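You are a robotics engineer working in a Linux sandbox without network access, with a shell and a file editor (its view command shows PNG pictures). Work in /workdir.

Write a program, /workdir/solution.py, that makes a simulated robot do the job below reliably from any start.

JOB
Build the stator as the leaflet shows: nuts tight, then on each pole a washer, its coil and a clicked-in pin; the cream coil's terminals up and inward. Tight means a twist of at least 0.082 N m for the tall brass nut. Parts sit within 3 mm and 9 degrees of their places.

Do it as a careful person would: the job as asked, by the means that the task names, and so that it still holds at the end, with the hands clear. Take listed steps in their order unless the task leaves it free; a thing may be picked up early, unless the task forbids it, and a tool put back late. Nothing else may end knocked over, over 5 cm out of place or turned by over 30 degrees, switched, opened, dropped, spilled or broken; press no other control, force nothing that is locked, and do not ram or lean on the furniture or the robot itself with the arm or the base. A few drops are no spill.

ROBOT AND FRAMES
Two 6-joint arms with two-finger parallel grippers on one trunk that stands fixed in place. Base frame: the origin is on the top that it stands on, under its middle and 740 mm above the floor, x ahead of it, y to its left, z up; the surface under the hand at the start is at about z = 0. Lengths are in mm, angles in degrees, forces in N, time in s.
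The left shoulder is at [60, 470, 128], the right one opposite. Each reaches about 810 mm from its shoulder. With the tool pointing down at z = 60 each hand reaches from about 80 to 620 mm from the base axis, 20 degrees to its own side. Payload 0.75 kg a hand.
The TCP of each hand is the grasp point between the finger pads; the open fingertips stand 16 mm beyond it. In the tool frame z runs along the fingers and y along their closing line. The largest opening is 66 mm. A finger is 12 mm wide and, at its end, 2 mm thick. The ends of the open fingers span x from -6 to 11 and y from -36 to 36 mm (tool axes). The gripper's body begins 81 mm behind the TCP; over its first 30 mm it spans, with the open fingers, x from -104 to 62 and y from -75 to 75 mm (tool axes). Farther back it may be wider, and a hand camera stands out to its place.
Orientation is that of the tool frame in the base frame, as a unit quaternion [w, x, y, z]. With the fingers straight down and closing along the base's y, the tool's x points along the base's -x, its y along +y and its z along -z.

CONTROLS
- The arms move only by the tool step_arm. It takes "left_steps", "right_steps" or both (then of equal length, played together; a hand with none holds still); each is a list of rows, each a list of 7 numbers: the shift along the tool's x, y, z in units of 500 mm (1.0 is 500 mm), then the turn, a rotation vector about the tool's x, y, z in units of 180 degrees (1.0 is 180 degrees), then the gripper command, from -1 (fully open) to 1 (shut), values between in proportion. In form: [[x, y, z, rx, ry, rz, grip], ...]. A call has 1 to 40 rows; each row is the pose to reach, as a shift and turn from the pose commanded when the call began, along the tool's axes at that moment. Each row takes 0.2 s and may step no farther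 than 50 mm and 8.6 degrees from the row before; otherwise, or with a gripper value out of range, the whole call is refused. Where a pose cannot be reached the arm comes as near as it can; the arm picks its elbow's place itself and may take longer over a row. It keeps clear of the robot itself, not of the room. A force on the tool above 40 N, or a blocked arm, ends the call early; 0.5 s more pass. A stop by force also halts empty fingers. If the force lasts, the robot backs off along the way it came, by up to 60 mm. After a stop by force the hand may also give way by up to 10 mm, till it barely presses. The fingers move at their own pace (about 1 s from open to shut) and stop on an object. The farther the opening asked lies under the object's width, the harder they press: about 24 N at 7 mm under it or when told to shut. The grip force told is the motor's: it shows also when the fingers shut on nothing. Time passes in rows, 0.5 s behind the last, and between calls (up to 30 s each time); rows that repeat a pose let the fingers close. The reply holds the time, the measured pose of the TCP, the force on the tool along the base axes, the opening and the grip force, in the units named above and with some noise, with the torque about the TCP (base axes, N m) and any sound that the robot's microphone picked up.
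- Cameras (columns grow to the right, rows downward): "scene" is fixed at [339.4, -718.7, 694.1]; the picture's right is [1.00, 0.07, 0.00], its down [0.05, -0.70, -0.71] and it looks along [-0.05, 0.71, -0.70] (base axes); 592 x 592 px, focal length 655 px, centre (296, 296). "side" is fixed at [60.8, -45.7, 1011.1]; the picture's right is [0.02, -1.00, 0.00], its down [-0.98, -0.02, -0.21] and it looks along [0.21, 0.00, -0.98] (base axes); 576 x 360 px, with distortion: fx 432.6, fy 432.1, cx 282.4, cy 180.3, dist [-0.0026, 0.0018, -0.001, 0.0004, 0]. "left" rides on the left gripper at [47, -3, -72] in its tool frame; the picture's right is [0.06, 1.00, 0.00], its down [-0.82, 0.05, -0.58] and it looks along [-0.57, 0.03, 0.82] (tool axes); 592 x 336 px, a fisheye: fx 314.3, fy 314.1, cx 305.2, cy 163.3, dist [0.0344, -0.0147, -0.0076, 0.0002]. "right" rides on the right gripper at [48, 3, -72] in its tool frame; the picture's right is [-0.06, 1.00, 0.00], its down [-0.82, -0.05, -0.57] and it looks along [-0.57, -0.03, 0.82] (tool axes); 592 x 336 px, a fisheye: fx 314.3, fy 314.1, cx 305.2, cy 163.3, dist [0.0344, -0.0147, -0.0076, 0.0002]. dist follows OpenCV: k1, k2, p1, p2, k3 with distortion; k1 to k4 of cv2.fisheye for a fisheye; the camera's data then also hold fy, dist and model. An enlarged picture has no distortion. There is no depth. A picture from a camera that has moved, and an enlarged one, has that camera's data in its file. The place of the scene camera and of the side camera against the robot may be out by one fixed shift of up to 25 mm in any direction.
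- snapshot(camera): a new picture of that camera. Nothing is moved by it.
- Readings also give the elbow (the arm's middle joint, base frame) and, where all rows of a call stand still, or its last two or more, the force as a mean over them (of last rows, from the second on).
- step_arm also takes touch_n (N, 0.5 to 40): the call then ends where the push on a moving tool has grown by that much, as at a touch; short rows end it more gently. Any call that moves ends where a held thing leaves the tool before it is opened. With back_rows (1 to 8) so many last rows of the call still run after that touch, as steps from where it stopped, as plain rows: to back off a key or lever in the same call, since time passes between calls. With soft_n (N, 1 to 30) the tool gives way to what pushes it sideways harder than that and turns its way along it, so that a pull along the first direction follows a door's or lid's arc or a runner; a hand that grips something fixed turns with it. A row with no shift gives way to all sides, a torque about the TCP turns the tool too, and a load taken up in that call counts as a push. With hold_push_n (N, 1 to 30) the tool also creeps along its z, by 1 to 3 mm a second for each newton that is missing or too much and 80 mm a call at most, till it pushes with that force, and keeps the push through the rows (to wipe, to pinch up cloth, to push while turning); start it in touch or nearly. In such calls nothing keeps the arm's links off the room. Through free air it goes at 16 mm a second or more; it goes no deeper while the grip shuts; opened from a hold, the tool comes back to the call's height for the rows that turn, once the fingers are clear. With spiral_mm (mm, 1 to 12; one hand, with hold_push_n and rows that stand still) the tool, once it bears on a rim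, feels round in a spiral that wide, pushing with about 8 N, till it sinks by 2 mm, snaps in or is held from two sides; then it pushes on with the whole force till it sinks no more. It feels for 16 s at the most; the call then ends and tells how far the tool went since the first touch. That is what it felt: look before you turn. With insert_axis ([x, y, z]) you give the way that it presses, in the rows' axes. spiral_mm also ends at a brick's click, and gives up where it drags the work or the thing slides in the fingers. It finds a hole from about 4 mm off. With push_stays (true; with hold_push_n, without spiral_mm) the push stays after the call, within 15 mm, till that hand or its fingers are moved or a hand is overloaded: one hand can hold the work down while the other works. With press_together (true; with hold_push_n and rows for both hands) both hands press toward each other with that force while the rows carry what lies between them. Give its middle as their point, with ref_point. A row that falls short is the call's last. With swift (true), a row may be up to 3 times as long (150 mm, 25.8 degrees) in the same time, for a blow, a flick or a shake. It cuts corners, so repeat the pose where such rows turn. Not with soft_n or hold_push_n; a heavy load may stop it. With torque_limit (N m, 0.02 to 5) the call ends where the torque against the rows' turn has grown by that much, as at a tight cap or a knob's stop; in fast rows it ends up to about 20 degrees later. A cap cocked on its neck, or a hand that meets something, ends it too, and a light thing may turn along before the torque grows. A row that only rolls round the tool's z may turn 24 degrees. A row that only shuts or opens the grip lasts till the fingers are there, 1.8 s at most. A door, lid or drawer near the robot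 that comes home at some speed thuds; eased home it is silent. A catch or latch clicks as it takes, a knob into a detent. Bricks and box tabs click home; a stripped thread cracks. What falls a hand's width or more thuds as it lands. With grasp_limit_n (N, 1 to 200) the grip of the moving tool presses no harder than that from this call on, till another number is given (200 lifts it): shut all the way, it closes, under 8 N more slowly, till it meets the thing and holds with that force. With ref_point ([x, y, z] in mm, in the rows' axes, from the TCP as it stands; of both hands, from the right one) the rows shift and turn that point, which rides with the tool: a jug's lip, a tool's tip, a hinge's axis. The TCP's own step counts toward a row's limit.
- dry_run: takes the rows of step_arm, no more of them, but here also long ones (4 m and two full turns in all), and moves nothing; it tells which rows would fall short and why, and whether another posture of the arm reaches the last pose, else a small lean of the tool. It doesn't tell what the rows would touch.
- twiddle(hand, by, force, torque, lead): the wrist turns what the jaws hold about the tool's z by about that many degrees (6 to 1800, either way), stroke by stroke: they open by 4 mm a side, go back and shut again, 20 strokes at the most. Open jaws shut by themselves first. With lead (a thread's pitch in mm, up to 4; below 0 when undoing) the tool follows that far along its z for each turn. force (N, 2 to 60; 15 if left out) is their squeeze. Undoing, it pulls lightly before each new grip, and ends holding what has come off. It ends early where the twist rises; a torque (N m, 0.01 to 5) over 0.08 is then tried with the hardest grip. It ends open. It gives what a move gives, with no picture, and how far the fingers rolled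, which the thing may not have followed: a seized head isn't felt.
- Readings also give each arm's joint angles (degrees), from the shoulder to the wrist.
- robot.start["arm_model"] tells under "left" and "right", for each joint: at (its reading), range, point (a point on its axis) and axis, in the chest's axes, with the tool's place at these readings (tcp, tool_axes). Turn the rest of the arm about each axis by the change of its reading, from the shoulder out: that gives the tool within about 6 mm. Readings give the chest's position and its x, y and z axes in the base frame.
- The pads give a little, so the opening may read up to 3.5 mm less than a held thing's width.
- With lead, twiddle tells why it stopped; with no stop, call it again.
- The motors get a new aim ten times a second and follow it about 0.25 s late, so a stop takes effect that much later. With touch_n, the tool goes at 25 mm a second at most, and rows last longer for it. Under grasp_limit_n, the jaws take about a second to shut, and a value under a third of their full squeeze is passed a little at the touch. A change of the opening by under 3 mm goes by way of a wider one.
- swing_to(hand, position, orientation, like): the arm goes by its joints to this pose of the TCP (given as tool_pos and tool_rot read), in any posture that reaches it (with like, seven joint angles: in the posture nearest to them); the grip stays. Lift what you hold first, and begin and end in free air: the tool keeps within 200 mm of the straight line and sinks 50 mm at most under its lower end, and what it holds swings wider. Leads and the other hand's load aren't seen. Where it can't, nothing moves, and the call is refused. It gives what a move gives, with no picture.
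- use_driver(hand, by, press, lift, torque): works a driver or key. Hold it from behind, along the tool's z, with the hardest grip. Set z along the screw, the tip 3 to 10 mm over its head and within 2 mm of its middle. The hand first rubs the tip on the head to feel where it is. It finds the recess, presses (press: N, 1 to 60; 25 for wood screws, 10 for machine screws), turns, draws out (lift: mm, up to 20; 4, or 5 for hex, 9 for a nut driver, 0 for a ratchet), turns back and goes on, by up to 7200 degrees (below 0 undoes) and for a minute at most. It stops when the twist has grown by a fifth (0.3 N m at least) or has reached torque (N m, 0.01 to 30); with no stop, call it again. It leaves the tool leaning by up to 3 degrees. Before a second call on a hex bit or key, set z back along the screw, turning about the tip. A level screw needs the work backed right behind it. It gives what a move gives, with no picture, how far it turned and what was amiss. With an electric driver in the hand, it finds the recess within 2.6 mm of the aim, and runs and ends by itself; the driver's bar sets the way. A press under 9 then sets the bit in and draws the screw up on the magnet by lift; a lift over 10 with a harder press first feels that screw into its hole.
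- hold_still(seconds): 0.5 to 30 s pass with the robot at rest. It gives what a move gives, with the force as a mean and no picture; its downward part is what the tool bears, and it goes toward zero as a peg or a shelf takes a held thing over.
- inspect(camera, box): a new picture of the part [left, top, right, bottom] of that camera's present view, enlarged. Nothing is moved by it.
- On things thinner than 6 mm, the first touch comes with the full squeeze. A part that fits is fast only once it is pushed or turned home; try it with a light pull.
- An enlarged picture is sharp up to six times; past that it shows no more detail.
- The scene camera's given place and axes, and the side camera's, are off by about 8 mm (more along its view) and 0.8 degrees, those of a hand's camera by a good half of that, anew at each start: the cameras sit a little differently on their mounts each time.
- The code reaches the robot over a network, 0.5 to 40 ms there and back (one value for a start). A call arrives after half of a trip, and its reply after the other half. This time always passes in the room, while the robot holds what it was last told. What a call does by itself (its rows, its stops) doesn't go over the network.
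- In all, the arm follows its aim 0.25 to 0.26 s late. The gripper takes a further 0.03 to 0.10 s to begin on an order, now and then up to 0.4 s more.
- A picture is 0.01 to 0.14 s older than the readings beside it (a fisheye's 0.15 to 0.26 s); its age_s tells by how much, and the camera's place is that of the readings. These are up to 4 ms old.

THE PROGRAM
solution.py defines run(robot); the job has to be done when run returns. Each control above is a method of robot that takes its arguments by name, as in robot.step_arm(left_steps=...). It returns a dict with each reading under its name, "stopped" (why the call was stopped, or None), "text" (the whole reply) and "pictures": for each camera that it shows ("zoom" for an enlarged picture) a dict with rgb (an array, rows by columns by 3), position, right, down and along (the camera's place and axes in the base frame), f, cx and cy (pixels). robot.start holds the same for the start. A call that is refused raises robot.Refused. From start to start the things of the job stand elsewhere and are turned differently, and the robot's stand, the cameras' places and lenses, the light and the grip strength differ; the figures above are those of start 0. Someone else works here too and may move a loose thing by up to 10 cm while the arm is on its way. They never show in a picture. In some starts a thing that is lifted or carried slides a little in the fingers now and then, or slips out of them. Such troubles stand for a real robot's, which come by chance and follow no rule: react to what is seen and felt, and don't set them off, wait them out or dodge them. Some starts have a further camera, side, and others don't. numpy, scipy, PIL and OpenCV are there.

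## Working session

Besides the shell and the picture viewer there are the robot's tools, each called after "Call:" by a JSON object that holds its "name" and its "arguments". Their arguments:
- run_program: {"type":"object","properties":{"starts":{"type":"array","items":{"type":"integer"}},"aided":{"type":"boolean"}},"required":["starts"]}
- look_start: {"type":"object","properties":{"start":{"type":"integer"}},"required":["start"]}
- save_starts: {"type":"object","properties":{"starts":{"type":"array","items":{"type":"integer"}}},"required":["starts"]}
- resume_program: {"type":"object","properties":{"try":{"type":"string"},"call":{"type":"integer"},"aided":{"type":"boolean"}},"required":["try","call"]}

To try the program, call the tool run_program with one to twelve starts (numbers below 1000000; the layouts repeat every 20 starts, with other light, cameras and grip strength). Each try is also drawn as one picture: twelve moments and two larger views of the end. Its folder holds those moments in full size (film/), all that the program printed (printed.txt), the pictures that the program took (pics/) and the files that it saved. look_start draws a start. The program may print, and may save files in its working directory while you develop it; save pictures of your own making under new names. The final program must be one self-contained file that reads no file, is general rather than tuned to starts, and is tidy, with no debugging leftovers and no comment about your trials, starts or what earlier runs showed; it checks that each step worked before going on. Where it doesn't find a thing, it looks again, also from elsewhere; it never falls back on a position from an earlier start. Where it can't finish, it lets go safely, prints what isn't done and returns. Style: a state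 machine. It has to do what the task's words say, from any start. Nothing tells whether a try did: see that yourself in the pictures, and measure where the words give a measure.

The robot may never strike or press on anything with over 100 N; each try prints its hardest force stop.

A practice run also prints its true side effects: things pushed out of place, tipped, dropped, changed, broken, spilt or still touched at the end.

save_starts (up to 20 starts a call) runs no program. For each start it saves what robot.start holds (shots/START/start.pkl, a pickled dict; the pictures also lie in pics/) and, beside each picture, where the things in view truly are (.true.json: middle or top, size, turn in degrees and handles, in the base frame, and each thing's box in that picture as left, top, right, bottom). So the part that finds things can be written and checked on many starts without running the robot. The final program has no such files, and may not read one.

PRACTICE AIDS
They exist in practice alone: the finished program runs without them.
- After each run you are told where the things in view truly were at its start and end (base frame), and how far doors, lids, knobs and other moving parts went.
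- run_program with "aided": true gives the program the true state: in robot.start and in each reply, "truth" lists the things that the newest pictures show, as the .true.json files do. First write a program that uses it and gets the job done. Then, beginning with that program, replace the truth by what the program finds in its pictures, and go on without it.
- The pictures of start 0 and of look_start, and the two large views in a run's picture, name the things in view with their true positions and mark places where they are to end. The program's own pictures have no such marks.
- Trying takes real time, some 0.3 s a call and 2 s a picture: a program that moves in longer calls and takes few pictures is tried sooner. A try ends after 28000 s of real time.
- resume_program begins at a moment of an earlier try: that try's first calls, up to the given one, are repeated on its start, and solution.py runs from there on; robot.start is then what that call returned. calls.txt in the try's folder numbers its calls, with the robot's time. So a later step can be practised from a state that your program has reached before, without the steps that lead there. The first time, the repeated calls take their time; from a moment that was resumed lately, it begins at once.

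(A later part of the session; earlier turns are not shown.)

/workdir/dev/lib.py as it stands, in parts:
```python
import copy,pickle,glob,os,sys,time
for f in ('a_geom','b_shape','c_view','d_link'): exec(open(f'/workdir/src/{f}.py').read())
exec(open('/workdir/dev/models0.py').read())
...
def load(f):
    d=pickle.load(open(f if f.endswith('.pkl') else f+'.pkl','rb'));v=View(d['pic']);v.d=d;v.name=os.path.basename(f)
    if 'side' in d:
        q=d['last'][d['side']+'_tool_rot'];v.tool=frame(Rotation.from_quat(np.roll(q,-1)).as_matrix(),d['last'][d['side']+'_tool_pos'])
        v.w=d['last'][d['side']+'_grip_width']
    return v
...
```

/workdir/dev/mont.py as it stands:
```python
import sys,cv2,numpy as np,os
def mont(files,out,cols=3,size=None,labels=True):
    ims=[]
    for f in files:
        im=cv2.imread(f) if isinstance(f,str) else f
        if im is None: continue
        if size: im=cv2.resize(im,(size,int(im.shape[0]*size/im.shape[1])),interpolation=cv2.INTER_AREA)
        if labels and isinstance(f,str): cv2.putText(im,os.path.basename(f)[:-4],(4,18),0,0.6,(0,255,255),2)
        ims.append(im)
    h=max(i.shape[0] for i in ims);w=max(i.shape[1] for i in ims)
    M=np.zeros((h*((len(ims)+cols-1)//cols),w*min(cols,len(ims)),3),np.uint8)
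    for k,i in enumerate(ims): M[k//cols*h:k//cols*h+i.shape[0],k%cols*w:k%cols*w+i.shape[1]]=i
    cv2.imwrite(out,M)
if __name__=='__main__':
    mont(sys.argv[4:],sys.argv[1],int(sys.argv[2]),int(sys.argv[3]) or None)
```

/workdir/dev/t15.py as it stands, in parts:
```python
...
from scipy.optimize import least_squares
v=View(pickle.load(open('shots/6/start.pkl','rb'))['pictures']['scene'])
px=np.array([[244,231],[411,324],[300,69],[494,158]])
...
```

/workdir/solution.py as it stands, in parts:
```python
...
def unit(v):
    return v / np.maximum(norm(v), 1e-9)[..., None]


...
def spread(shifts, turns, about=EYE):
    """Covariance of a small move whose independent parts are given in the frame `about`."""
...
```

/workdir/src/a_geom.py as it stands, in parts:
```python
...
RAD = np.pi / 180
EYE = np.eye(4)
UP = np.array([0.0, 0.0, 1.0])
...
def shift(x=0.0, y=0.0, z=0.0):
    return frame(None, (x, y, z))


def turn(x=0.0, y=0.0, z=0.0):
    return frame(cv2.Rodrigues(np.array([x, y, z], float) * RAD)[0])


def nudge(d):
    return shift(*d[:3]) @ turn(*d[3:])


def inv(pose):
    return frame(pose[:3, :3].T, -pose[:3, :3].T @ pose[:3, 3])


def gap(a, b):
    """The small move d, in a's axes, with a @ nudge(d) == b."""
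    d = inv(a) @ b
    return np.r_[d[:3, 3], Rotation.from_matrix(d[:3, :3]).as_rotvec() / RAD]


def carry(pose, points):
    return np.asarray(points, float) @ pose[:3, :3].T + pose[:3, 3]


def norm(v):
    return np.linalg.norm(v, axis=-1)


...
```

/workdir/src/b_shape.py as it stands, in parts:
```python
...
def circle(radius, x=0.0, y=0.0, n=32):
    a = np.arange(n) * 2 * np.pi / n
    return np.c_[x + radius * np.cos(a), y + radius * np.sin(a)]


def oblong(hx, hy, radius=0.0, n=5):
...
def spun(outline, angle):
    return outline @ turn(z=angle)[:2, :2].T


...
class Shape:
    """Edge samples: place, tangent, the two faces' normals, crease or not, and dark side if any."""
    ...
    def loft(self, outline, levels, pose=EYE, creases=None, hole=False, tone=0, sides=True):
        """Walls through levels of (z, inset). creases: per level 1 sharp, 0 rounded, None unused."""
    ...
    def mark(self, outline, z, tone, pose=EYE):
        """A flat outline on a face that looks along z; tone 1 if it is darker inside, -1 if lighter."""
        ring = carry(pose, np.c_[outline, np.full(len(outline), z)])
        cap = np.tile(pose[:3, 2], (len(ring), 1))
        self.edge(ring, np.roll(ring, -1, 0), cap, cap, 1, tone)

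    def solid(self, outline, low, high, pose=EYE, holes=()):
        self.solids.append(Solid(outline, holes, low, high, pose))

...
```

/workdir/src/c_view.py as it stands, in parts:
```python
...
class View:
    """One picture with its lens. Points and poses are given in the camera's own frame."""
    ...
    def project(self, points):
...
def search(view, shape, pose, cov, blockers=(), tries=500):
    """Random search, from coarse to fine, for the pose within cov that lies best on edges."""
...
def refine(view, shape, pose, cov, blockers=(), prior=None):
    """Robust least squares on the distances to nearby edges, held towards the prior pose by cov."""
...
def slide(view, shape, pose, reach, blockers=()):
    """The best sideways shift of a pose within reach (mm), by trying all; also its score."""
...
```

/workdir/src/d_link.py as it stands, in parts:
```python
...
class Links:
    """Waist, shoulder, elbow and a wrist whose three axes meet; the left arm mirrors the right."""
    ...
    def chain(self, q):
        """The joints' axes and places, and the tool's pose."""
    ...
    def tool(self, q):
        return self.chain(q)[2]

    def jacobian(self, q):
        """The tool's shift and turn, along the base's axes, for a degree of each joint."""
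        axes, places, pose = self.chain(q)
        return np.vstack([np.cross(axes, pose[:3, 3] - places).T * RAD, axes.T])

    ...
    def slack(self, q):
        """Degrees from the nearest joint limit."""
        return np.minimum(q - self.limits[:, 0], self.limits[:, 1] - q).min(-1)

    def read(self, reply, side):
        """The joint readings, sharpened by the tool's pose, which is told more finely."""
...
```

View /workdir/pics/a.png

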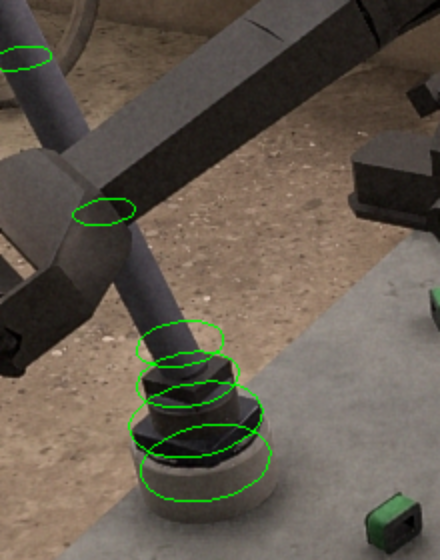

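```bash
cd /workdir; cat > src/e_parts.py <<'E'
# ---------------------------------------------------------------------------------------------
# The kit. The fixture's frame lies on the table under the hub, with the SOURCE mark towards -x.
# ---------------------------------------------------------------------------------------------

PLATE_Z, BOSS_Z, CORE_Z, HUB_Z, STUD_Z, DOWEL_Z = 26.0, 42.0, 54.0, 55.4, 63.5, 34.0
POLE_Z = (BOSS_Z + CORE_Z) / 2
POLE_ROOT, POLE_TIP, PIN_RADIUS, STUD_RADIUS, DOWEL_RADIUS = 28.0, 62.0, 55.44, 21.5, 62.2
POLES, STUDS = (180, 108, -108, 36, -36), (72, -72)
WASHER_T, COIL_T, PIN_HEAD, PIN_SHANK = 1.6, 19.5, 10.8, 11.2
SIDEWAYS = turn(x=90) @ turn(y=90)


def fixture_shape():
    shape = Shape(1.5)
    shape.loft(circle(72.3, n=120), [(PLATE_Z - 3.45, 0), (PLATE_Z, 0)], creases=[0, 1])
    for angle in (72, 144, -72, -144):
        shape.mark(spun(oblong(2.84, 8.28, 2.83, 6) + [63.13, 0], angle), PLATE_Z, 1)
    shape.loft(circle(25.93, n=64), [(PLATE_Z, 0), (BOSS_Z, 0)], creases=[None, 1])
    shape.loft(circle(12.63, n=48), [(BOSS_Z, 0), (HUB_Z - 1.9, 0), (HUB_Z, 1.58)], creases=[None, 0, 1])
    shape.mark(circle(8.93, n=48), HUB_Z, 0)
    for sign in (1, -1):
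        stud, dowel = turn(z=sign * STUDS[0]) @ shift(STUD_RADIUS), shift(DOWEL_RADIUS, 14 * sign)
        shape.loft(circle(2.5, n=24), [(BOSS_Z, 0), (STUD_Z - 1, 0), (STUD_Z, 1)], stud, creases=[None, 0, 1])
        shape.loft(circle(2, n=24), [(PLATE_Z, 0), (DOWEL_Z - 1, 0), (DOWEL_Z, 1)], dowel, creases=[1, 0, 1])
        shape.solid(circle(2.5), BOSS_Z, STUD_Z, stud)
        shape.solid(circle(2), PLATE_Z, DOWEL_Z, dowel)
    shape.loft(oblong(60.1, 82), [(0, 0), (4.8, 0), (5.8, 1)], creases=[0, 0, 0], sides=False)
    shape.solid(circle(72.3, n=120), PLATE_Z - 3.45, PLATE_Z)
    shape.solid(circle(25.9), PLATE_Z, BOSS_Z)
    shape.solid(circle(12.6), BOSS_Z, HUB_Z - 1)
    shape.solid(oblong(60.1, 82), 0, 5.8)
    return shape


def core_shape():
    """The white dot lies towards -x."""
    shape = Shape(1.2)
    pole = np.array([[POLE_ROOT, -9.55], [POLE_TIP - 1.6, -9.55], [POLE_TIP, -7.95], [POLE_TIP, 7.95],
                     [POLE_TIP - 1.6, 9.55], [POLE_ROOT, 9.55], [POLE_ROOT, POLE_ROOT * np.tan(36 * RAD)]])
    outline = np.vstack([spun(pole, 180 + 72 * k) for k in range(5)])
    shape.loft(outline, [(-6, 0), (6, 0)])
    shape.loft(circle(12.86, n=48), [(-6, 0), (6, 0)], hole=True)
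    for face in (EYE, turn(x=180)):
        for angle in POLES:
            shape.mark(spun(circle(2.1, PIN_RADIUS, n=24), angle), 6, 1, face)
        for angle in STUDS:
            shape.mark(spun(circle(2.77, STUD_RADIUS, n=24), angle), 6, 1, face)
    shape.mark(circle(3.45, -STUD_RADIUS, n=24), 6, -1)
    shape.solid(outline, -6, 6, holes=[circle(12.86)])
    return shape


def nut_shape():
    """Two of its flats look along x."""
    shape = Shape(0.5)
    outline = spun(circle(6 / np.cos(30 * RAD), n=6), 30)
    shape.loft(outline, [(-6, 0), (6, 0)])
    for face in (EYE, turn(x=180)):
        shape.mark(circle(2.8), 6, 1, face)
    shape.solid(outline, -6, 6)
    return shape


def washer_shape():
    """Its opening looks along x, as a coil's does."""
    shape = Shape(0.8)
    outline, bore, half = oblong(17.5, 13.3, 3.8, 6), oblong(10.54, 7.02), WASHER_T / 2
    shape.loft(outline, [(-half, 0), (half, 0)], SIDEWAYS, sides=False)
    shape.loft(bore, [(-half, 0), (half, 0)], SIDEWAYS, hole=True, sides=False)
    shape.solid(outline, -half, half, SIDEWAYS, [bore])
    return shape


def coil_shape(terminals=False):
    """The cream coil carries its terminals on a tab that stands up from its flange at -x."""
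    shape = Shape(0.8)
    half, bore = COIL_T / 2, oblong(10.5, 7.05)
    flange = oblong(18.5, 14.5, 6.4, 6) if terminals else oblong(19, 14.9, 5.8, 6)
    winding = oblong(18, 14.1, 7, 6)
    for tab, side in ((False, SIDEWAYS), (terminals, turn(z=180) @ SIDEWAYS)):
        outline = flange
        if tab:
            outline = np.insert(flange, 7, [[11.8, 14.6], [8, 21.5], [-8, 21.5], [-11.8, 14.6]], axis=0)
        shape.loft(outline, [(half - 1.5, 0.45), (half - 1.05, 0), (half - 0.45, 0), (half, 0.45)], side,
                   creases=[0, 0, 0, 0], sides=False)
        shape.mark(bore, half, 0, side)
        shape.solid(outline, half - 1.5, half, side, [bore])
    shape.loft(winding, [(1.5 - half, 0), (half - 1.5, 0)], SIDEWAYS, sides=False)
    shape.solid(winding, 1.5 - half, half - 1.5, SIDEWAYS, [bore])
    return shape


def pin_shape():
    """Its origin is where head and shank meet."""
    shape = Shape(0.4)
    shape.loft(circle(6, n=48), [(0, 0), (PIN_HEAD - 1, 0), (PIN_HEAD, 1)])
    shape.loft(circle(2), [(-PIN_SHANK, 0), (0, 0)], creases=[0, None])
    shape.solid(circle(6), 0, PIN_HEAD - 0.7)
    shape.solid(circle(2), 0.5 - PIN_SHANK, 0)
    return shape


def pickup_shape():
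    """Its origin is under its foot, which is long in y."""
    shape = Shape(0.7)
    foot, body = oblong(6.5, 19, 4.1, 2), oblong(6.2, 8.8, 1, 3)
    shape.loft(foot, [(0, 0), (2.5, 0)], sides=False)
    for sign in (1, -1):
        shape.mark(circle(2.3, 0, 14 * sign), 2.5, 1)
    shape.loft(body, [(2.5, 0), (26.1, 0), (26.73, 0.27), (27, 0.9)], creases=[1, 0, 0, 0])
    for side in (EYE, turn(z=180)):
        shape.mark(circle(2.9, 0, 17.5), 6.4, -1, side @ SIDEWAYS)
    shape.solid(foot, 0, 2.5)
    shape.solid(body, 2.5, 26.6)
    return shape


E
cat > src/f_arm.py <<'E'
# ---------------------------------------------------------------------------------------------
# One arm: moves that allow for its soft, sticky joints, and pictures from its hand.
# ---------------------------------------------------------------------------------------------

STIFFNESS = np.array([0.75, 4.6, 3.96, 0.18, 0.65, 0.18])  # N m for a degree
DROOP = np.array([0, 0.18, 0.09, 1.0, 0.55, 0])  # degrees for a N m of the arm's own weight
FRICTION = np.array([0.15, 1.1, 0.45, 0.2, 0.22, 0.22])  # degrees that an order leads a moving joint
RIPPLE = np.array([0.1, 0.15, 0.2, 0.13, 0.15, 0.13])  # degrees by which that lead varies
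JOINT_SETS = np.array(list(itertools.product((0, 1), repeat=6)), float)
ROW_UNITS = np.repeat([500.0, 180.0], 3)
FINGER_X, FINGER_Z, OPEN = 3.0, 15.0, 66.0


def finger_corners(width, back=-60.0):
    """Corners of both fingers in the tool's frame, from their tips back to z = back."""
    tip = np.array([[-2, 0, FINGER_Z], [8, 0, FINGER_Z], [8, 1.6, FINGER_Z], [-2, 1.6, FINGER_Z]])
    slope = np.array([[-0.37, 0.1, -1], [0.2, 0.1, -1], [0.2, 0.44, -1], [-0.37, 0.44, -1]])
    corners = np.vstack([tip, tip + slope * (FINGER_Z - back)]) + [0, width / 2, 0]
    return corners, corners * [1, -1, 1]


class Arm:
    def __init__(self, robot, side):
        self.robot, self.side, self.links = robot, side, Links(robot.start, side)
        self.note(robot.start)
        self.lens = View(robot.start["pictures"][side])
        self.told_mount = inv(self.links.tool(self.q)) @ self.lens.pose
        self.offset, self.mount = np.zeros(6), self.told_mount
        self.order, self.in_step, self.opening = self.q.copy(), False, OPEN
        self.bias, self.weight = np.zeros(6), 0.0

    def note(self, reply):
        self.q = self.links.read(reply, self.side)
        self.width = reply[self.side + "_grip_width"]
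        self.force = np.array(reply[self.side + "_force"])
        self.stopped, self.text = reply["stopped"], reply["text"]

    def pose(self, q=None):
        return self.links.tool((self.q if q is None else q) + self.offset)

    def solve(self, pose):
        q, spare = self.links.solve(pose)
        return q - self.offset, spare

    def rest_order(self, q):
        """The order that holds the joints at q in the middle of their friction."""
        axes, places, pose = self.links.chain(q)
        masses = [((places[1] + places[2]) / 2, 0.8, 2), ((places[2] + places[3]) / 2, 0.75, 3),
                  (carry(pose, (-12, 0, -125)), 0.95, 6)]
        own = sum((axes * np.cross(at - places, UP)).sum(1) * (np.arange(6) < n) * kg for at, kg, n in masses)
        load = (axes * np.cross(pose[:3, 3] - places, UP)).sum(1) * self.weight
        return q + own * 9.81e-3 * DROOP + load * 1e-3 / STIFFNESS

    def play(self, orders, **options):
        """Sends joint orders, one a row, with more rows put in where a step would be too long."""
        fine = [self.order]
        for order in orders:
            step = gap(self.links.tool(fine[-1]), self.links.tool(order))
            count = int(max(norm(step[:3]) / 46, norm(step[3:]) / 8)) + 1
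            fine += list(np.linspace(fine[-1], order, count + 1)[1:])
        poses = self.links.tool(np.array(fine))
        first = 0
        while first < len(fine) - 1:
            rows = []
            for pose in poses[first + 1:first + 41]:
                rows.append(np.r_[gap(poses[first], pose) / ROW_UNITS, 1 - self.opening / (OPEN / 2)].tolist())
                if np.abs(rows[-1][:6]).max() > 0.9 or norm(rows[-1][3:6]) > 0.9:
                    break
            first += len(rows)
            self.note(self.robot.step_arm(**{self.side + "_steps": rows}, **options))
            self.order = fine[first]
            if self.stopped:
                self.lose_step()
                return False
        return True

    def lose_step(self):
        """After a move that the robot ended or made by itself, its standing order is only a guess."""
        self.order, self.in_step = self.rest_order(self.q), False

    def regain_step(self):
        """In free air: gives the robot an absolute order, on which later rows can build."""
        order = self.rest_order(self.q)
        pose = self.links.tool(order)
        self.note(self.robot.swing_to(
            hand=self.side, position=pose[:3, 3].tolist(), like=np.insert(order, 2, 0).tolist(),
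            orientation=np.roll(Rotation.from_matrix(pose[:3, :3]).as_quat(), 1).tolist()))
        self.order, self.in_step = order, True

    def follow(self, path, rest=True, **options):
        """Leads the joints along a path of readings, a row for each, and lets them come to rest."""
        path = np.array(path)
        ways = np.tanh(np.diff(path, axis=0, prepend=[self.q]) / 0.03)
        orders = [self.rest_order(q) + FRICTION * way for q, way in zip(path, ways)]
        self.bias = np.zeros(6)
        if rest:
            orders += [orders[-1]] * 2 + [orders[-1] - 0.6 * FRICTION * ways[-1]]
        return self.play(orders, **options)

    def line(self, goal, pace=20.0, **options):
        """A straight move of the tool, by `pace` mm a row."""
        start = self.pose()
        step = gap(start, goal)
        count = int(max(norm(step[:3]) / pace, norm(step[3:]) / min(6, pace / 2))) + 1
        poses = np.array([start @ nudge(step * k / count) for k in range(1, count + 1)])
        return self.follow(self.solve(poses)[0], **options)

    def miss(self, goal, point, slack, axes):
        """How far a point of the tool is off its goal, in units of slack, and its slope by the joints."""
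        pose = self.pose()
        slope = self.links.jacobian(self.q + self.offset)
        slope[:3] += np.cross(slope[3:].T, pose[:3, :3] @ point).T * RAD
        miss = np.r_[carry(goal, point) - carry(pose, point), pose[:3, :3] @ gap(pose, goal)[3:]]
        weigh = np.kron(np.eye(2), axes.T) / np.array(slack)[:, None]
        return weigh @ miss, weigh @ slope

    def settle(self, goal, point=(0, 0, 0), slack=(0.5, 0.5, 0.5, 1, 1, 1), axes=np.eye(3), rounds=10):
        """Small corrections, each by the joints that make it most surely; True once within slack."""
        for _ in range(rounds):
            miss, slope = self.miss(goal, point, slack, axes)
            if norm(miss) < 1:
                break
            slopes = slope * JOINT_SETS[:, None]
            normal = slopes.transpose(0, 2, 1) @ slopes + 0.1 * np.eye(6)
            steps = np.linalg.solve(normal, (miss @ slopes)[..., None])[..., 0]
            lead = (self.order - self.rest_order(self.q) - self.bias) * np.sign(steps) / FRICTION
            doubt = np.minimum(RIPPLE, 0.6 * np.abs(steps)) ** 2 + (0.6 * RIPPLE) ** 2 * (lead < 0.8) * JOINT_SETS
            cost = norm(steps @ slope.T - miss) ** 2 + doubt @ (slope ** 2).sum(0)
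            step = steps[1 + cost[1:].argmin()]
            before, way = self.q, np.sign(step)
            order = self.rest_order(before + step) + self.bias + FRICTION * way
            if not self.play([order] * 3):
                return False
            edge = order - self.rest_order(self.q) - FRICTION * way
            self.bias = np.where(way != 0, edge, self.bias)
        self.play([self.rest_order(self.q) + self.bias])
        return norm(self.miss(goal, point, slack, axes)[0]) < 1.5

    def fingers(self, opening, **options):
        self.opening = float(np.clip(opening, 0, OPEN))
        self.play([self.order] * 2, **options)

    def look(self, points=None):
        """A picture from the hand: the whole view, or enlarged on these points of the room."""
        pose = self.pose() @ self.mount
        if points is None:
            picture = self.robot.snapshot(camera=self.side)["pictures"][self.side]
        else:
            pixels = self.lens.project(carry(inv(pose), points))
            side = int(np.clip(np.ptp(pixels, axis=0).max(), 56, self.lens.size.min()))
            corner = np.clip((pixels.min(0) + pixels.max(0) - side) / 2, 0, self.lens.size - side).astype(int)
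            box = np.r_[corner, corner + side].tolist()
            picture = self.robot.inspect(camera=self.side, box=box)["pictures"]["zoom"]
        view = View(picture)
        view.pose, view.q = pose, self.q
        self.mask_fingers(view)
        return view

    def mask_fingers(self, view, margin=0.6):
        mask = np.zeros(view.rgb.shape[:2], np.uint8)
        for corners in finger_corners(self.width):
            rim = np.linspace(corners[:4], corners[4:], 25)
            rim = carry(inv(self.mount), np.linspace(rim, np.roll(rim, 1, 1), 4).reshape(-1, 3))
            pixels = np.clip(view.project(rim[rim[:, 2] > 8]), -20000, 20000)
            cv2.fillConvexPoly(mask, cv2.convexHull(np.round(pixels).astype(np.int32)), 1)
        view.free = cv2.distanceTransform(1 - mask, cv2.DIST_L2, 3) > 1.5 + margin * view.f[0] / 90


E
sed -i "s/'c_view','d_link')/'c_view','d_link','e_parts','f_arm')/; s/^import copy,/import itertools,copy,/" dev/lib.py
```

```text
(no output)
```

```bash
cd /workdir; cat > src/g_room.py <<'E'
# ---------------------------------------------------------------------------------------------
# What stands in the way, and moves that keep clear of it.
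# ---------------------------------------------------------------------------------------------

class Stuck(Exception):
    """A step cannot go on as planned."""


class Block:
    """A box about a pose, with its upright edges rounded by radius."""

    def __init__(self, pose, half, radius=0.0):
        self.pose, self.half, self.radius = pose, np.array(half, float), radius

    def moved(self, pose):
        return Block(pose @ self.pose, self.half, self.radius)

    def distance(self, points):
        out = np.abs((points - self.pose[:3, 3]) @ self.pose[:3, :3]) - self.half
        x, y, z = out[..., 0] + self.radius, out[..., 1] + self.radius, out[..., 2]
        flat = np.hypot(np.maximum(x, 0), np.maximum(y, 0)) + np.minimum(np.maximum(x, y), 0) - self.radius
        return np.hypot(np.maximum(flat, 0), np.maximum(z, 0)) + np.minimum(np.maximum(flat, z), 0)

    def corners(self, n=2):
        return carry(self.pose, lattice(*(np.linspace(-h, h, n) for h in self.half)))


def lattice(*axes):
    return np.array(list(itertools.product(*axes)), float)


def post(radius, low, high, x=0.0, y=0.0):
    return Block(shift(x, y, (low + high) / 2), (radius, radius, (high - low) / 2), radius)


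TRUNK = [post(51, 0, 58), post(37, 0, 108), Block(shift(0, 0, 100) @ turn(y=-22) @ shift(z=300), (23, 23, 300), 23)]
FIXTURE_BLOCKS = [Block(shift(z=5), (60, 82, 5)), post(72.3, 0, PLATE_Z), post(26, 0, BOSS_Z), post(12.7, 0, HUB_Z)]
FIXTURE_BLOCKS += [post(2.5, 0, STUD_Z, STUD_RADIUS).moved(turn(z=angle)) for angle in STUDS]

# The hand behind its fingers, as balls: x, y, z in the tool's frame, and radius.
HAND_BALLS = np.vstack([lattice((-14, 14), np.linspace(-63, 63, 7), [-95], [17]),
                        lattice((-90, -68, -46), (-18, 18), (-112, -136), [19]),
                        lattice([0], [0], (-125, -160, -200), [42]),
                        [[52, 0, -80, 13], [32, 0, -88, 10]]])


def finger_points(width):
    points = []
    for corners in finger_corners(width, -70):
        rings = corners[:4] + (corners[4:] - corners[:4]) * np.array([0, 5, 11, 19, 29, 42, 58, 75])[:, None, None] / 85
        points += [rings, (rings + np.roll(rings, 1, 1))[:, 1::2] * 0 + (rings + np.roll(rings, 1, 1))[:, [1, 3]] / 2]
    return np.vstack([p.reshape(-1, 3) for p in points])


def clearance(points, blocks, radii=0.0):
    """For each set of points (sets x points x 3), the least distance to any block, up to 60 mm."""
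    least = np.full(len(points), 60.0)
    middle = points.mean(1)
    extent = (norm(points - middle[:, None]) + radii).max(1)
    for block in blocks:
        near = np.flatnonzero(block.distance(middle) - extent < least)
        if len(near):
            least[near] = np.minimum(least[near], (block.distance(points[near]) - radii).min(1))
    return least


def placed(poses, points):
    return points @ poses[:, :3, :3].transpose(0, 2, 1) + poses[:, None, :3, 3]


def body_room(arm, q, blocks):
    """Room left round the hand's body and the forearm, for a stack of joint readings."""
    _, places, poses = arm.links.chain(q + arm.offset)
    forearm = places[:, 2, None] + (places[:, 3] - places[:, 2])[:, None] * np.linspace(0, 0.85, 6)[:, None]
    points = np.concatenate([placed(poses, HAND_BALLS[:, :3]), forearm], 1)
    radii = np.r_[HAND_BALLS[:, 3], np.full(6, 38.0)]
    own_base = post(85, 0, 175, *arm.links.shoulder[:2])
    return np.minimum.reduce([clearance(points, blocks, radii), (points[..., 2] - radii).min(1),
                              clearance(points[:, :len(HAND_BALLS)], [own_base], HAND_BALLS[:, 3])])


def free_room(arm, q, blocks, load=None):
    """Room left round the whole hand, with the points of a load, in free air."""
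    points = finger_points(arm.width if load is not None else OPEN)
    points = placed(arm.pose(q), points if load is None else np.vstack([points, load]))
    own_base = post(105, 0, 30, *arm.links.shoulder[:2])
    return np.minimum.reduce([clearance(points, blocks + [own_base]), points[..., 2].min(1), body_room(arm, q, blocks)])


def reachable(arm, poses, spare=1.0):
    """Joint readings for a stack of poses, and which of them the arm can take."""
    q, left = arm.solve(poses)
    return q, (left > spare) & (arm.links.slack(q) > 3.5) & (q[..., 4] > 12)


def travel(arm, goal, blocks, load=None, gentle=False):
    """Goes by the joints to these readings, over raised stations where the direct way is too close."""
    if not arm.in_step:
        arm.regain_step()
    ends = np.array([arm.q, goal])
    routes = [route for route in detours(arm, ends) if arm.links.slack(np.array(route)).min() > 0]
    start_room, goal_room = free_room(arm, ends, blocks, load)
    best = None
    for route in routes:
        path = np.vstack([eased(arm, a, b, gentle) for a, b in zip(route, route[1:])])
        tips = arm.pose(np.vstack([arm.q, path]))[:, :3, 3]
        gone = np.cumsum(norm(np.diff(tips, axis=0)))
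        wanted = np.minimum.reduce([start_room - 4 + 0.1 * gone, goal_room - 4 + 0.1 * (gone[-1] - gone), 0 * gone + 25])
        spare = (free_room(arm, path, blocks, load) - wanted).min()
        if best is None or spare > best[0]:
            best = spare, path
        if spare >= 0:
            break
    if best is None or best[0] < -12:
        raise Stuck("no free way")
    if not arm.follow(best[1]):
        raise Stuck(f"the {arm.side} arm was stopped on its way")


def detours(arm, ends):
    def raised(q, height):
        pose = arm.pose(q)
        back = unit((arm.links.shoulder - pose[:3, 3]) * [1, 1, 0])
        for pull in (0, 0.3, 0.7, 1.2):
            q, ok = reachable(arm, shift(*height * (UP + pull * back)) @ pose)
            if ok:
                break
        return q if ok else None

    yield list(ends)
    for heights in ((40, 0), (0, 40), (40, 40), (90, 40), (40, 90), (90, 90), (160, 160)):
        stations = [raised(q, height) for q, height in zip(ends, heights) if height]
        if all(q is not None for q in stations):
            yield [ends[0], *stations, ends[1]]
    folded = [np.r_[q[0], 5, 80, 0, 85, q[5]] for q in ends]
    for height in (40, 90):
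        stations = [raised(q, height) for q in ends]
        yield [q for q in (ends[0], stations[0], *folded, stations[1], ends[1]) if q is not None]


def eased(arm, a, b, gentle):
    """Rows from a to b that gather and lose speed over two rows each."""
    poses = arm.links.tool(np.linspace(a, b, 13))
    steps = np.abs(np.array([gap(p, n) for p, n in zip(poses, poses[1:])]))
    count = 12 * max(norm(steps[:, :3]).max() / 42, norm(steps[:, 3:]).max() / 7.6) * (1.6 if gentle else 1)
    count = int(count + 2.5)
    speed = np.minimum(np.minimum(np.arange(count), np.arange(count)[::-1]) + 1, 3)
    return a + (b - a) * (np.cumsum(speed) / speed.sum())[:, None]


def viewpoints(arm, target, distances, blocks, tilts=(0, 15, 30, 45), load=None, margin=25):
    """Joint readings from which the hand camera has a point in its free field; also the camera's poses."""
    sight = unit(np.array([-np.sin(19 * RAD), 0, np.cos(19 * RAD)]))
    leans = [EYE] + [turn(z=way) @ turn(y=tilt) @ turn(z=-way) for tilt in tilts if tilt for way in range(0, 360, 45)]
    poses = np.array([shift(*target) @ lean @ turn(z=yaw) @ turn(y=180) @ shift(*-(arm.mount[:3, 3] + far * sight))
                      for lean in leans for yaw in range(0, 360, 30) for far in distances])
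    q, ok = reachable(arm, poses, 4)
    q = q[ok]
    q = q[free_room(arm, q, blocks, load) > margin] if len(q) else q
    return q, arm.pose(q) @ arm.mount


def effort(arm, q):
    """About how many seconds a move to these readings takes."""
    return np.abs((q - arm.q) / [22, 22, 25, 38, 38, 38]).max(-1)


E
python3 - <<'E'
s=open('/workdir/src/g_room.py').read()
s=s.replace("points += [rings, (rings + np.roll(rings, 1, 1))[:, 1::2] * 0 + (rings + np.roll(rings, 1, 1))[:, [1, 3]] / 2]","points += [rings, (rings[:, ::2] + rings[:, 1::2]) / 2]")
open('/workdir/src/g_room.py','w').write(s)
E
cat > src/h_sight.py <<'E'
# ---------------------------------------------------------------------------------------------
# Locating shapes, and learning from the fixture how the joints and cameras are off.
# ---------------------------------------------------------------------------------------------

def locate(view, shape, guesses, cov, reach=0.0, blockers=()):
    """The best fit near any of these poses in the room; reach: how far sideways it may lie, in mm."""
    back = inv(view.pose)
    blockers = [(other, back @ place) for other, place in blockers]
    starts = [(back @ guess, 0) for guess in guesses]
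    if reach:
        starts = sorted((slide(view, shape, pose, reach, blockers) for pose, _ in starts), key=lambda s: -s[1])[:3]
    best = Fit(starts[0][0])
    for pose, _ in starts:
        fit = refine(view, shape, search(view, shape, pose, cov, blockers), cov, blockers, prior=pose)
        best = fit if fit.quality > best.quality else best
    best.pose = view.pose @ best.pose
    return best


class Calibration:
    """For each arm six joint offsets and its camera's move on the mount; then the fixture's x, y and yaw."""

    def __init__(self, arms, guess):
        self.arms, self.sightings = arms, []
        self.prior = np.r_[np.zeros(24), guess, 0]
        self.width = np.r_[np.tile([1.2, 0.6, 0.6, 3.5, 2.5, 3.5, 5, 5, 5, 0.5, 0.5, 0.5], 2), 80, 80, 6]
        self.values, self.cov = self.prior.copy(), np.diag(self.width ** 2)

    def fixture(self, values=None):
        x, y, yaw = (self.values if values is None else values)[24:]
        return shift(x, y) @ turn(z=yaw)

    def expected(self, values, arm, q):
        """The fixture as the camera should see it at these readings."""
        own = values[12 * self.arms.index(arm):][:12]
        return inv(arm.links.tool(q + own[:6]) @ arm.told_mount @ nudge(own[6:])) @ self.fixture(values)

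    def slope(self, arm, q):
        pose, slope = self.expected(self.values, arm, q), np.zeros((6, 27))
        for k in [*range(12 * self.arms.index(arm), 12 * self.arms.index(arm) + 12), 24, 25, 26]:
            slope[:, k] = gap(pose, self.expected(self.values + 1e-3 * np.eye(27)[k], arm, q)) / 1e-3
        return slope

    def doubt(self, arm, q):
        slope = self.slope(arm, q)
        return slope @ self.cov @ slope.T + spread(0.3, 0.2)

    def add(self, arm, view, fit):
        noise = np.linalg.inv(fit.info + 1e-4 * np.eye(6)) + spread(0.25, 0.18)
        self.sightings.append((arm, view.q, inv(view.pose) @ fit.pose, np.linalg.inv(noise)))
        for k in range(4):
            normal, pull = np.diag(self.width ** -2.0), (self.prior - self.values) / self.width ** 2
            for seer, q, pose, weight in self.sightings:
                miss, slope = gap(self.expected(self.values, seer, q), pose), self.slope(seer, q)
                weight = weight / (1 + miss @ weight @ miss / 30 * (k > 1))
                normal, pull = normal + slope.T @ weight @ slope, pull + slope.T @ weight @ miss
            self.cov = np.linalg.inv(normal)
            self.values = self.values + self.cov @ pull
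        for seer, own in zip(self.arms, self.values[:24].reshape(2, 12)):
            seer.offset, seer.mount = own[:6], seer.told_mount @ nudge(own[6:])

    def sight(self, arm, shape):
        """Takes a picture of the fixture and learns from it; tells whether it was found."""
        fixture, doubt = self.fixture(), self.doubt(arm, arm.q)
        loose = np.sqrt(np.diag(doubt))
        view = arm.look(fixture[:3, 3] + lattice(*[(-95 - 2 * loose[0], 95 + 2 * loose[0])] * 2, [20]))
        if loose[:3].max() > 2.5:
            yaws = np.arange(-2, 3) * 0.9 * loose[5] if loose[5] > 2 else [0]
            cov = spread(3, (loose[3], loose[4], 2)) + spread((0, 0, min(loose[:3].max(), 10)), 0, inv(fixture) @ view.pose)
            fit = locate(view, shape, [fixture @ turn(z=yaw) for yaw in yaws], cov, min(3 * loose[:3].max(), 170))
        else:
            fit = locate(view, shape, [fixture], 3 * doubt + spread(0.5, 0.3))
        if fit.quality > 0.6:
            self.add(arm, view, fit)
        return fit.quality > 0.6, view


E
sed -i "s/'f_arm')/'f_arm','g_room','h_sight')/" dev/lib.py
cat > dev/harness.py <<'E'
import pickle,time,os,glob
np.set_printoptions(precision=2, suppress=True, linewidth=200)
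class Spy:
    """dev only: counts calls, logs replies"""
    def __init__(s,robot,n=0): s.r=robot;s.start=robot.start;s.Refused=robot.Refused;s.n=n;s.last=robot.start;s.truth=robot.start.get('truth');s.calls=[]
    def __getattr__(s,name):
        if name.startswith('__'): raise AttributeError(name)
        f=getattr(s.r,name)
        def g(**k):
            s.n+=1
            r=f(**k)
            if 'time' in r: s.last=r
            if r.get('truth'): s.truth=r['truth']
            s.calls.append((s.n,name,{a:b for a,b in k.items()},{a:b for a,b in r.items() if a not in('pictures',)}))
            return r
        return g
NV=[0]
def keep(view,name,**k):
    NV[0]+=1
    d=dict(view.__dict__,slopes={},maps={},**k);pickle.dump(d,open('%s.pkl'%name,'wb'))
def show(arm,tag,goal=None):
    print(tag,'t%.1f'%arm.robot.last['time'],'#%d'%arm.robot.n,gap(goal,arm.pose()) if goal is not None else arm.pose()[:3,3],'F',arm.force,'w',arm.width,'g',arm.robot.last[arm.side+'_grasp_force'],arm.stopped or '')
def park(arm,blocks=()):
    travel(arm,arm.solve(shift(280,arm.links.shoulder[1],270)@turn(y=180))[0],list(blocks))
def calibrate(robot,arms):
    cal=Calibration(arms,(320,-20));shape=fixture_shape()
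    wall=[Block(shift(420,0,0)@turn(y=25)@shift(50,0,170),(50,400,170)),Block(shift(300,0,30),(400,400,45))]+TRUNK
    for a in arms: park(a,wall[1:]*0)
    for a in arms:
        seen=[]
        for k in range(5):
            q,cams=viewpoints(a,cal.fixture()[:3,3]+[0,0,30],[340] if not cal.sightings else [250] if not seen else [220],wall,(0,15,30,40))
            if not seen: i=(cams[:,2,2]*0+a.pose(q)[:,2,2]+np.abs(q[:,5]+90)/300).argmin()
            else:
                far=np.min([norm((q-p)[:,3:]*[1.5,1.5,0.6]) for p in seen],0);i=(far-8*effort(a,q)).argmax()
            travel(a,q[i],wall);t0=time.process_time();ok,view=cal.sight(a,shape);seen.append(q[i]);keep(view,'cal_%s%d'%(a.side[0],k))
            print('cal',a.side,q[i].round(),ok,cal.values[24:],np.sqrt(np.diag(cal.doubt(a,a.q))),'%.1f'%(time.process_time()-t0))
        park(a,wall)
    print(cal.values)
    return cal
E
cat > dev/exp_settle.py <<'E'
def run(robot):
    robot=Spy(robot)
    arms=[Arm(robot,'right'),Arm(robot,'left')]
    cal=calibrate(robot,arms);F=cal.fixture();A=arms[0]
    blocks=TRUNK+[b.moved(F) for b in FIXTURE_BLOCKS]
    rng=np.random.default_rng(0);out=[]
    for k in range(14):
        T=F@shift(*rng.uniform(-50,20,2),110)@turn(z=rng.uniform(0,110))@turn(y=180)@turn(y=rng.uniform(-15,0))
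        q,ok=reachable(A,np.array([T,shift(z=40)@T]))
        if not ok.all(): continue
        if k%2==0: travel(A,q[1],blocks);A.line(T,10)
        else: travel(A,q[0],blocks)
        e0=gap(T,A.pose());n=robot.n
        ok=A.settle(T,(3,0,10));e1=gap(T@shift(3,0,10),A.pose()@shift(3,0,10));n=robot.n-n
        A.note(robot.hold_still(seconds=3));e2=gap(T@shift(3,0,10),A.pose()@shift(3,0,10))
        print(e0,n,ok,e1,e2[:3])
    A.fingers(0)
    T=F@shift(0,0,HUB_Z+15)@turn(z=55)@turn(y=180)@shift(-3,0,-15)
    travel(A,A.solve(shift(z=30)@T)[0],blocks);A.line(T,10);A.settle(T)
    A.line(shift(z=-22)@T,3);show(A,'in',T);rec=[];c0=A.order.copy()
    for d in ([0,0,-1],):
        for j,steps in ((1,(1,2,3,4,0)),(0,(1,2,4,0,-2,-4,0)),(2,(1,2,3,0,-1,0)),(3,(3,6,0,-6,0)),(4,(2,4,0,-4,0))):
            for s in steps:
                A.play([c0+s*np.eye(6)[j]+np.eye(6)[1]*2*(j!=1)]*5);l=robot.last
                tau=A.links.jacobian(A.q).T@np.r_[A.force/1000/RAD,l['right_moment']]
                print(j,s,A.order-A.rest_order(A.q),tau,A.force,A.stopped or '')
    A.play([c0]*2);A.line(shift(z=30)@T,10)
    pickle.dump(robot.calls,open('calls.pkl','wb'))
E
cat > dev/mk.sh <<'E'
cd /workdir; (echo "import copy, itertools"; cat src/[a-h]_*.py dev/harness.py "$@") > solution.py
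E
sh dev/mk.sh dev/exp_settle.py; python3 -c "exec(open('solution.py').read());[f() for f in (fixture_shape,core_shape,nut_shape,washer_shape,coil_shape,pin_shape,pickup_shape)];coil_shape(True)
st=pickle.load(open('shots/0/start.pkl','rb'))
class R: start=st
a=Arm(R,'right');t=time.time();q,c=viewpoints(a,[320,-20,30],[220],TRUNK);print(len(q),time.time()-t);print(oblong(18.5, 14.5, 6.4, 6)[5:9])"
```

```text
161 0.011615753173828125
[[ 13.76  14.28]
 [ 12.1   14.5 ]
 [-12.1   14.5 ]
 [-13.76  14.28]]
```

Call:
{"name": "run_program", "arguments": {"starts": [0,7], "aided": true}}

```text
start 0: the program ran to its end; ended at 371 s after 221 calls; force stops 1, the hardest at 40 N; side effects: none; picture: runs/008_start0/film.png
truly, at the start (base frame, mm): five-pole core middle [424.0, 154.0, 6.0], turned -114.0 degrees; red pole washer middle [288.0, -194.0, 19.0], turned -86.0 degrees; cream source coil middle [180.0, -41.0, 18.0], turned -53.0 degrees; red pole washer middle [290.0, -226.0, 19.0], turned -86.0 degrees; copper lighting coil middle [218.0, 130.0, 15.0], turned 35.0 degrees; red pole washer middle [292.0, -258.0, 19.0], turned -86.0 degrees; green charging coil middle [245.0, 286.0, 15.0], turned 74.0 degrees; red pole washer middle [295.0, -290.0, 19.0], turned -86.0 degrees; green charging coil middle [463.0, 28.0, 15.0], turned 13.0 degrees; red pole washer middle [297.0, -322.0, 19.0], turned -86.0 degrees; copper lighting coil middle [211.0, 29.0, 15.0], turned -79.0 degrees; black pickup middle [78.0, -301.0, 14.0], turned 126.0 degrees; tall brass nut middle [462.0, -31.0, 6.0], turned 74.0 degrees; tall brass nut middle [395.0, -393.0, 6.0], turned 136.0 degrees; yellow locking pin middle [259.0, -71.0, 11.0], turned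 -61.0 degrees; yellow locking pin middle [272.0, 55.0, 11.0], turned 102.0 degrees
truly, at the end (base frame, mm): five-pole core middle [424.0, 154.0, 6.0], turned -114.0 degrees; red pole washer middle [288.0, -194.0, 19.0], turned -86.0 degrees; cream source coil middle [180.0, -41.0, 18.0], turned -53.0 degrees; red pole washer middle [290.0, -226.0, 19.0], turned -86.0 degrees; copper lighting coil middle [218.0, 130.0, 15.0], turned 35.0 degrees; red pole washer middle [292.0, -258.0, 19.0], turned -86.0 degrees; green charging coil middle [245.0, 286.0, 15.0], turned 74.0 degrees; red pole washer middle [295.0, -290.0, 19.0], turned -86.0 degrees; green charging coil middle [463.0, 28.0, 15.0], turned 13.0 degrees; red pole washer middle [297.0, -322.0, 19.0], turned -86.0 degrees; copper lighting coil middle [211.0, 29.0, 15.0], turned -79.0 degrees; black pickup middle [78.0, -301.0, 14.0], turned 126.0 degrees; tall brass nut middle [462.0, -31.0, 6.0], turned 74.0 degrees; tall brass nut middle [395.0, -393.0, 6.0], turned 136.0 degrees; yellow locking pin middle [259.0, -71.0, 11.0], turned -61.0 degrees; yellow locking pin middle [272.0, 55.0, 11.0], turned 102.0 degrees
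6  8.1] 
0 1 [ 0.8   2.87  0.8   0.49 -0.77  0.09] [ -1.91 -12.25  -5.23  -0.92   1.77  -0.01] [-0.6 -7.4 25.5] 
0 2 [ 1.58  2.87  0.8   1.01 -0.76 -0.01] [ -4.12 -10.89  -5.24  -1.78   1.02  -0.  ] [ 4.7 -7.2 22.2] 
0 4 [ 3.04  2.91  0.69  2.28 -0.59  0.46] [ -8.47 -11.84  -5.59  -3.68   1.29  -0.07] [ 11.6 -12.2  24.3] 
0 0 [-0.14  3.01  0.55  0.28 -0.51  0.48] [ 0.36 -8.51 -2.77 -0.05  1.78 -0.1 ] [-5.3 -6.9 17.7] 
0 -2 [-1.56  3.06  0.48 -1.04 -0.47  0.09] [  3.96 -10.13  -3.84   1.49   1.72   0.  ] [-10.8  -2.2  21. ] 
0 -4 [-2.95  3.06  0.47 -2.48 -0.49  0.07] [ 7.46 -9.84 -3.48  3.04  1.96  0.09] [-16.9   1.2  20.7] 
0 0 [ 0.16  3.01  0.6  -0.32 -0.56 -0.31] [ 0.41 -9.77 -4.19  0.13  1.34  0.07] [-3.8 -3.9 20.2] 
2 1 [ 0.03  3.09  1.46 -0.03 -0.41 -0.29] [ -0.06 -12.99  -8.17  -0.15  -0.47   0.04] [ 2.1  3.1 25.5] 
2 2 [ 0.02  3.37  1.95 -0.03  0.19 -0.23] [  0.55 -14.54 -10.28   0.01  -1.56   0.12] [ 3.7  7.8 27.8] 
2 3 [ 0.03  3.7   2.37 -0.1   0.88 -0.18] [ -0.18 -15.05 -13.13  -0.29  -3.82   0.07] [10.7 15.4 27.3] 
2 0 [ 0.03  3.09  0.46 -0.04 -0.41 -0.1 ] [ 0.3  -8.56 -2.1   0.03  2.4   0.01] [-7.  -9.2 18.2] 
2 -1 [ 0.04  2.62  0.27 -0.04 -1.31 -0.02] [ 0.4  -8.01  0.06  0.05  4.1  -0.06] [-11.3 -15.4  18.3] 
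2 0 [ 0.03  2.69  1.17 -0.05 -1.21 -0.02] [  0.12 -11.01  -4.92  -0.13   1.36  -0.02] [-3.  -4.  22.7] 
3 3 [ 0.69  2.68  1.16  1.37 -1.18  0.28] [ -2.53 -10.16  -4.17  -1.2    1.57  -0.15] [ 0.8 -8.  21.1] 
3 6 [ 1.58  2.74  0.96  2.15 -0.9   0.3 ] [ -5.37 -10.75  -4.93  -2.25   1.21  -0.14] [ 6.3 -9.7 22.1] 
3 0 [ 0.08  2.75  1.   -0.22 -0.95 -0.12] [ 0.64 -9.06 -3.05  0.25  1.91  0.09] [-6.  -6.3 19. ] 
3 -6 [-1.63  2.78  0.9  -2.06 -0.96 -0.21] [  5.46 -10.89  -5.19   1.97   1.03   0.12] [-11.3   2.7  22.3] 
3 0 [-0.03  2.83  0.92  0.07 -0.88  0.38] [ 0.57 -8.78 -3.19  0.07  1.61 -0.07] [-5.  -5.6 18.2] 
4 2 [ 0.04  2.81  0.97 -0.12  1.01  0.37] [-0.21 -6.58 -5.85 -0.21 -1.93  0.01] [ 5.1  6.8 11.4] 
4 4 [0.02 2.67 1.17 0.07 1.09 0.  ] [ 0.16 -8.17 -7.71 -0.07 -2.8   0.04] [ 6.7 10.5 13.9] 
4 0 [ 0.02  2.77  0.99  0.11 -2.71 -0.03] [ -0.07 -11.66  -2.51  -0.08   3.82  -0.  ] [ -9.2 -13.7  25.6] 
4 -4 [0. 0. 0. 0. 0. 0.] [ 0.34  0.2  -0.15  0.16 -0.22 -0.01] [ 0.1  1.3 -0.5] stopped in row 2 (right hand): the force on the tool passed its limit at 40 N (the readings are from after the stop); the commanded pose is now the measured one
4 0 [-0.12  3.06  0.49 -0.04 -1.26 -0.14] [  0.71 -12.77  -5.46   0.2    1.67   0.04] [-5.3 -5.2 26.2]

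start 7: the program ran to its end; ended at 403 s after 244 calls; force stops 4, the hardest at 42 N; side effects: none; picture: runs/008_start7/film.png
truly, at the start (base frame, mm): five-pole core middle [366.0, 69.0, 6.0], turned 121.0 degrees; red pole washer middle [198.0, -235.0, 19.0], turned -76.0 degrees; cream source coil middle [394.0, -168.0, 18.0], turned -18.0 degrees; red pole washer middle [206.0, -266.0, 19.0], turned -76.0 degrees; copper lighting coil middle [97.0, -19.0, 15.0], turned -141.0 degrees; red pole washer middle [213.0, -297.0, 19.0], turned -76.0 degrees; green charging coil middle [191.0, 41.0, 15.0], turned 13.0 degrees; red pole washer middle [221.0, -328.0, 19.0], turned -76.0 degrees; green charging coil middle [372.0, -239.0, 15.0], turned -42.0 degrees; red pole washer middle [229.0, -359.0, 19.0], turned -76.0 degrees; copper lighting coil middle [207.0, -42.0, 15.0], turned 171.0 degrees; black pickup middle [389.0, -446.0, 14.0], turned 145.0 degrees; tall brass nut middle [139.0, -134.0, 6.0], turned -164.0 degrees; tall brass nut middle [434.0, -131.0, 6.0], turned 66.0 degrees; yellow locking pin middle [138.0, -4.0, 11.0], turned -4.0 degrees; yellow locking pin middle [337.0, -416.0, 11.0], turned 36.0 degrees
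truly, at the end (base frame, mm): five-pole core middle [366.0, 69.0, 6.0], turned 121.0 degrees; red pole washer middle [198.0, -235.0, 19.0], turned -76.0 degrees; cream source coil middle [394.0, -168.0, 18.0], turned -18.0 degrees; red pole washer middle [206.0, -266.0, 19.0], turned -76.0 degrees; copper lighting coil middle [97.0, -19.0, 15.0], turned -141.0 degrees; red pole washer middle [213.0, -297.0, 19.0], turned -76.0 degrees; green charging coil middle [191.0, 41.0, 15.0], turned 13.0 degrees; red pole washer middle [221.0, -328.0, 19.0], turned -76.0 degrees; green charging coil middle [372.0, -239.0, 15.0], turned -42.0 degrees; red pole washer middle [229.0, -359.0, 19.0], turned -76.0 degrees; copper lighting coil middle [207.0, -42.0, 15.0], turned 171.0 degrees; black pickup middle [389.0, -446.0, 14.0], turned 145.0 degrees; tall brass nut middle [139.0, -134.0, 6.0], turned -164.0 degrees; tall brass nut middle [434.0, -131.0, 6.0], turned 66.0 degrees; yellow locking pin middle [138.0, -4.0, 11.0], turned -4.0 degrees; yellow locking pin middle [337.0, -416.0, 11.0], turned 36.0 degrees
07] [  8.7 -15.9  26. ] 
0 0 [-0.11  3.08  0.69  0.22 -0.89  0.65] [  0.58 -11.    -4.26   0.16   2.08  -0.14] [-5.7 -7.2 26.7] 
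0 -2 [-1.38  3.08  0.67 -1.27 -0.82  0.25] [  3.82 -13.16  -6.01   1.8    1.97  -0.01] [-11.1  -1.6  31.8] 
0 -4 [-2.71  3.08  0.67 -2.52 -0.82 -0.27] [  7.58 -11.9   -5.37   3.55   1.8    0.05] [-18.    3.6  28.5] 
0 0 [ 0.27  3.08  0.71 -0.37 -0.87 -0.23] [ 0.77 -8.59 -2.74  0.52  1.97  0.13] [-6.7 -6.8 20.9] 
2 1 [ 0.28  3.12  1.61 -0.4  -0.7  -0.15] [  0.67 -14.61  -9.47   0.49   0.07   0.06] [-0.5  2.2 33.8] 
2 2 [ 0.2   3.39  2.17 -0.21 -0.11 -0.26] [  0.04 -16.19 -12.99   0.29  -1.88   0.06] [ 5.3  8.7 35.9] 
2 3 [0. 0. 0. 0. 0. 0.] [0.17 0.84 1.52 0.11 0.65 0.02] [-2.3 -2.8 -1.6] stopped in row 3 (right hand): the force on the tool passed its limit at 40 N (the readings are from after the stop); the commanded pose is now the measured one
2 0 [ 0.12  3.22  0.48 -0.08 -0.7  -0.26] [ -0.22 -10.36  -2.69   0.05   2.86   0.08] [ -6.9 -11.5  25.7] 
2 -1 [ 0.11  2.87  0.06 -0.06 -1.41 -0.05] [-0.06 -8.81  0.74 -0.03  4.62  0.02] [-11.8 -18.8  23.2] 
2 0 [ 0.11  2.87  1.04 -0.06 -1.34 -0.05] [ -0.13 -12.68  -4.1   -0.02   3.01   0.01] [ -6.9 -11.4  31.2] 
3 3 [ 0.78  2.89  1.01  1.24 -1.29  0.28] [ -2.61 -13.23  -5.29  -1.2    2.44  -0.14] [ -0.3 -12.1  32.2] 
3 6 [ 1.55  2.88  0.98  2.27 -1.22 -0.24] [ -5.26 -11.7   -4.63  -2.22   2.06  -0.05] [  4.9 -14.7  28.3] 
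3 0 [ 0.07  2.91  0.97 -0.08 -1.14 -0.65] [ -0.98 -13.09  -5.39  -0.23   2.35   0.1 ] [-3.4 -9.1 31.9] 
3 -6 [-1.61  2.93  0.91 -2.05 -1.12 -0.44] [  4.65 -13.74  -6.3    2.16   1.88   0.13] [-13.4  -1.   32.9] 
3 0 [-0.12  2.96  0.92  0.32 -1.    0.38] [-0.09 -9.59 -2.59 -0.05  2.59 -0.03] [ -6.2 -10.3  23.7] 
4 2 [0.02 2.85 1.1  0.03 0.78 0.42] [ 0.19 -8.61 -6.39  0.04 -0.81 -0.08] [ 1.6  3.  18.7] 
4 4 [ 0.05  2.58  1.47 -0.08  1.29  0.25] [-0.02 -8.2  -7.76  0.12 -2.15  0.01] [ 4.8  7.6 16.5] 
4 0 [0. 0. 0. 0. 0. 0.] [ 0.04 -1.39 -1.02  0.02  0.01 -0.05] [0.4 0.6 3.4] stopped in row 4 (right hand): the force on the tool passed its limit at 42 N (the readings are from after the stop); the commanded pose is now the measured one
4 -4 [0. 0. 0. 0. 0. 0.] [ 0.24  0.38  1.01  0.08  0.45 -0.01] [-2.  -2.2 -0.8] stopped in row 3 (right hand): the force on the tool passed its limit at 40 N (the readings are from after the stop); the commanded pose is now the measured one
4 0 [ 0.08  3.08  0.72 -0.08 -0.97  0.26] [  0.47 -11.24  -4.05   0.26   2.3   -0.  ] [-6.5 -8.3 27.3]
```

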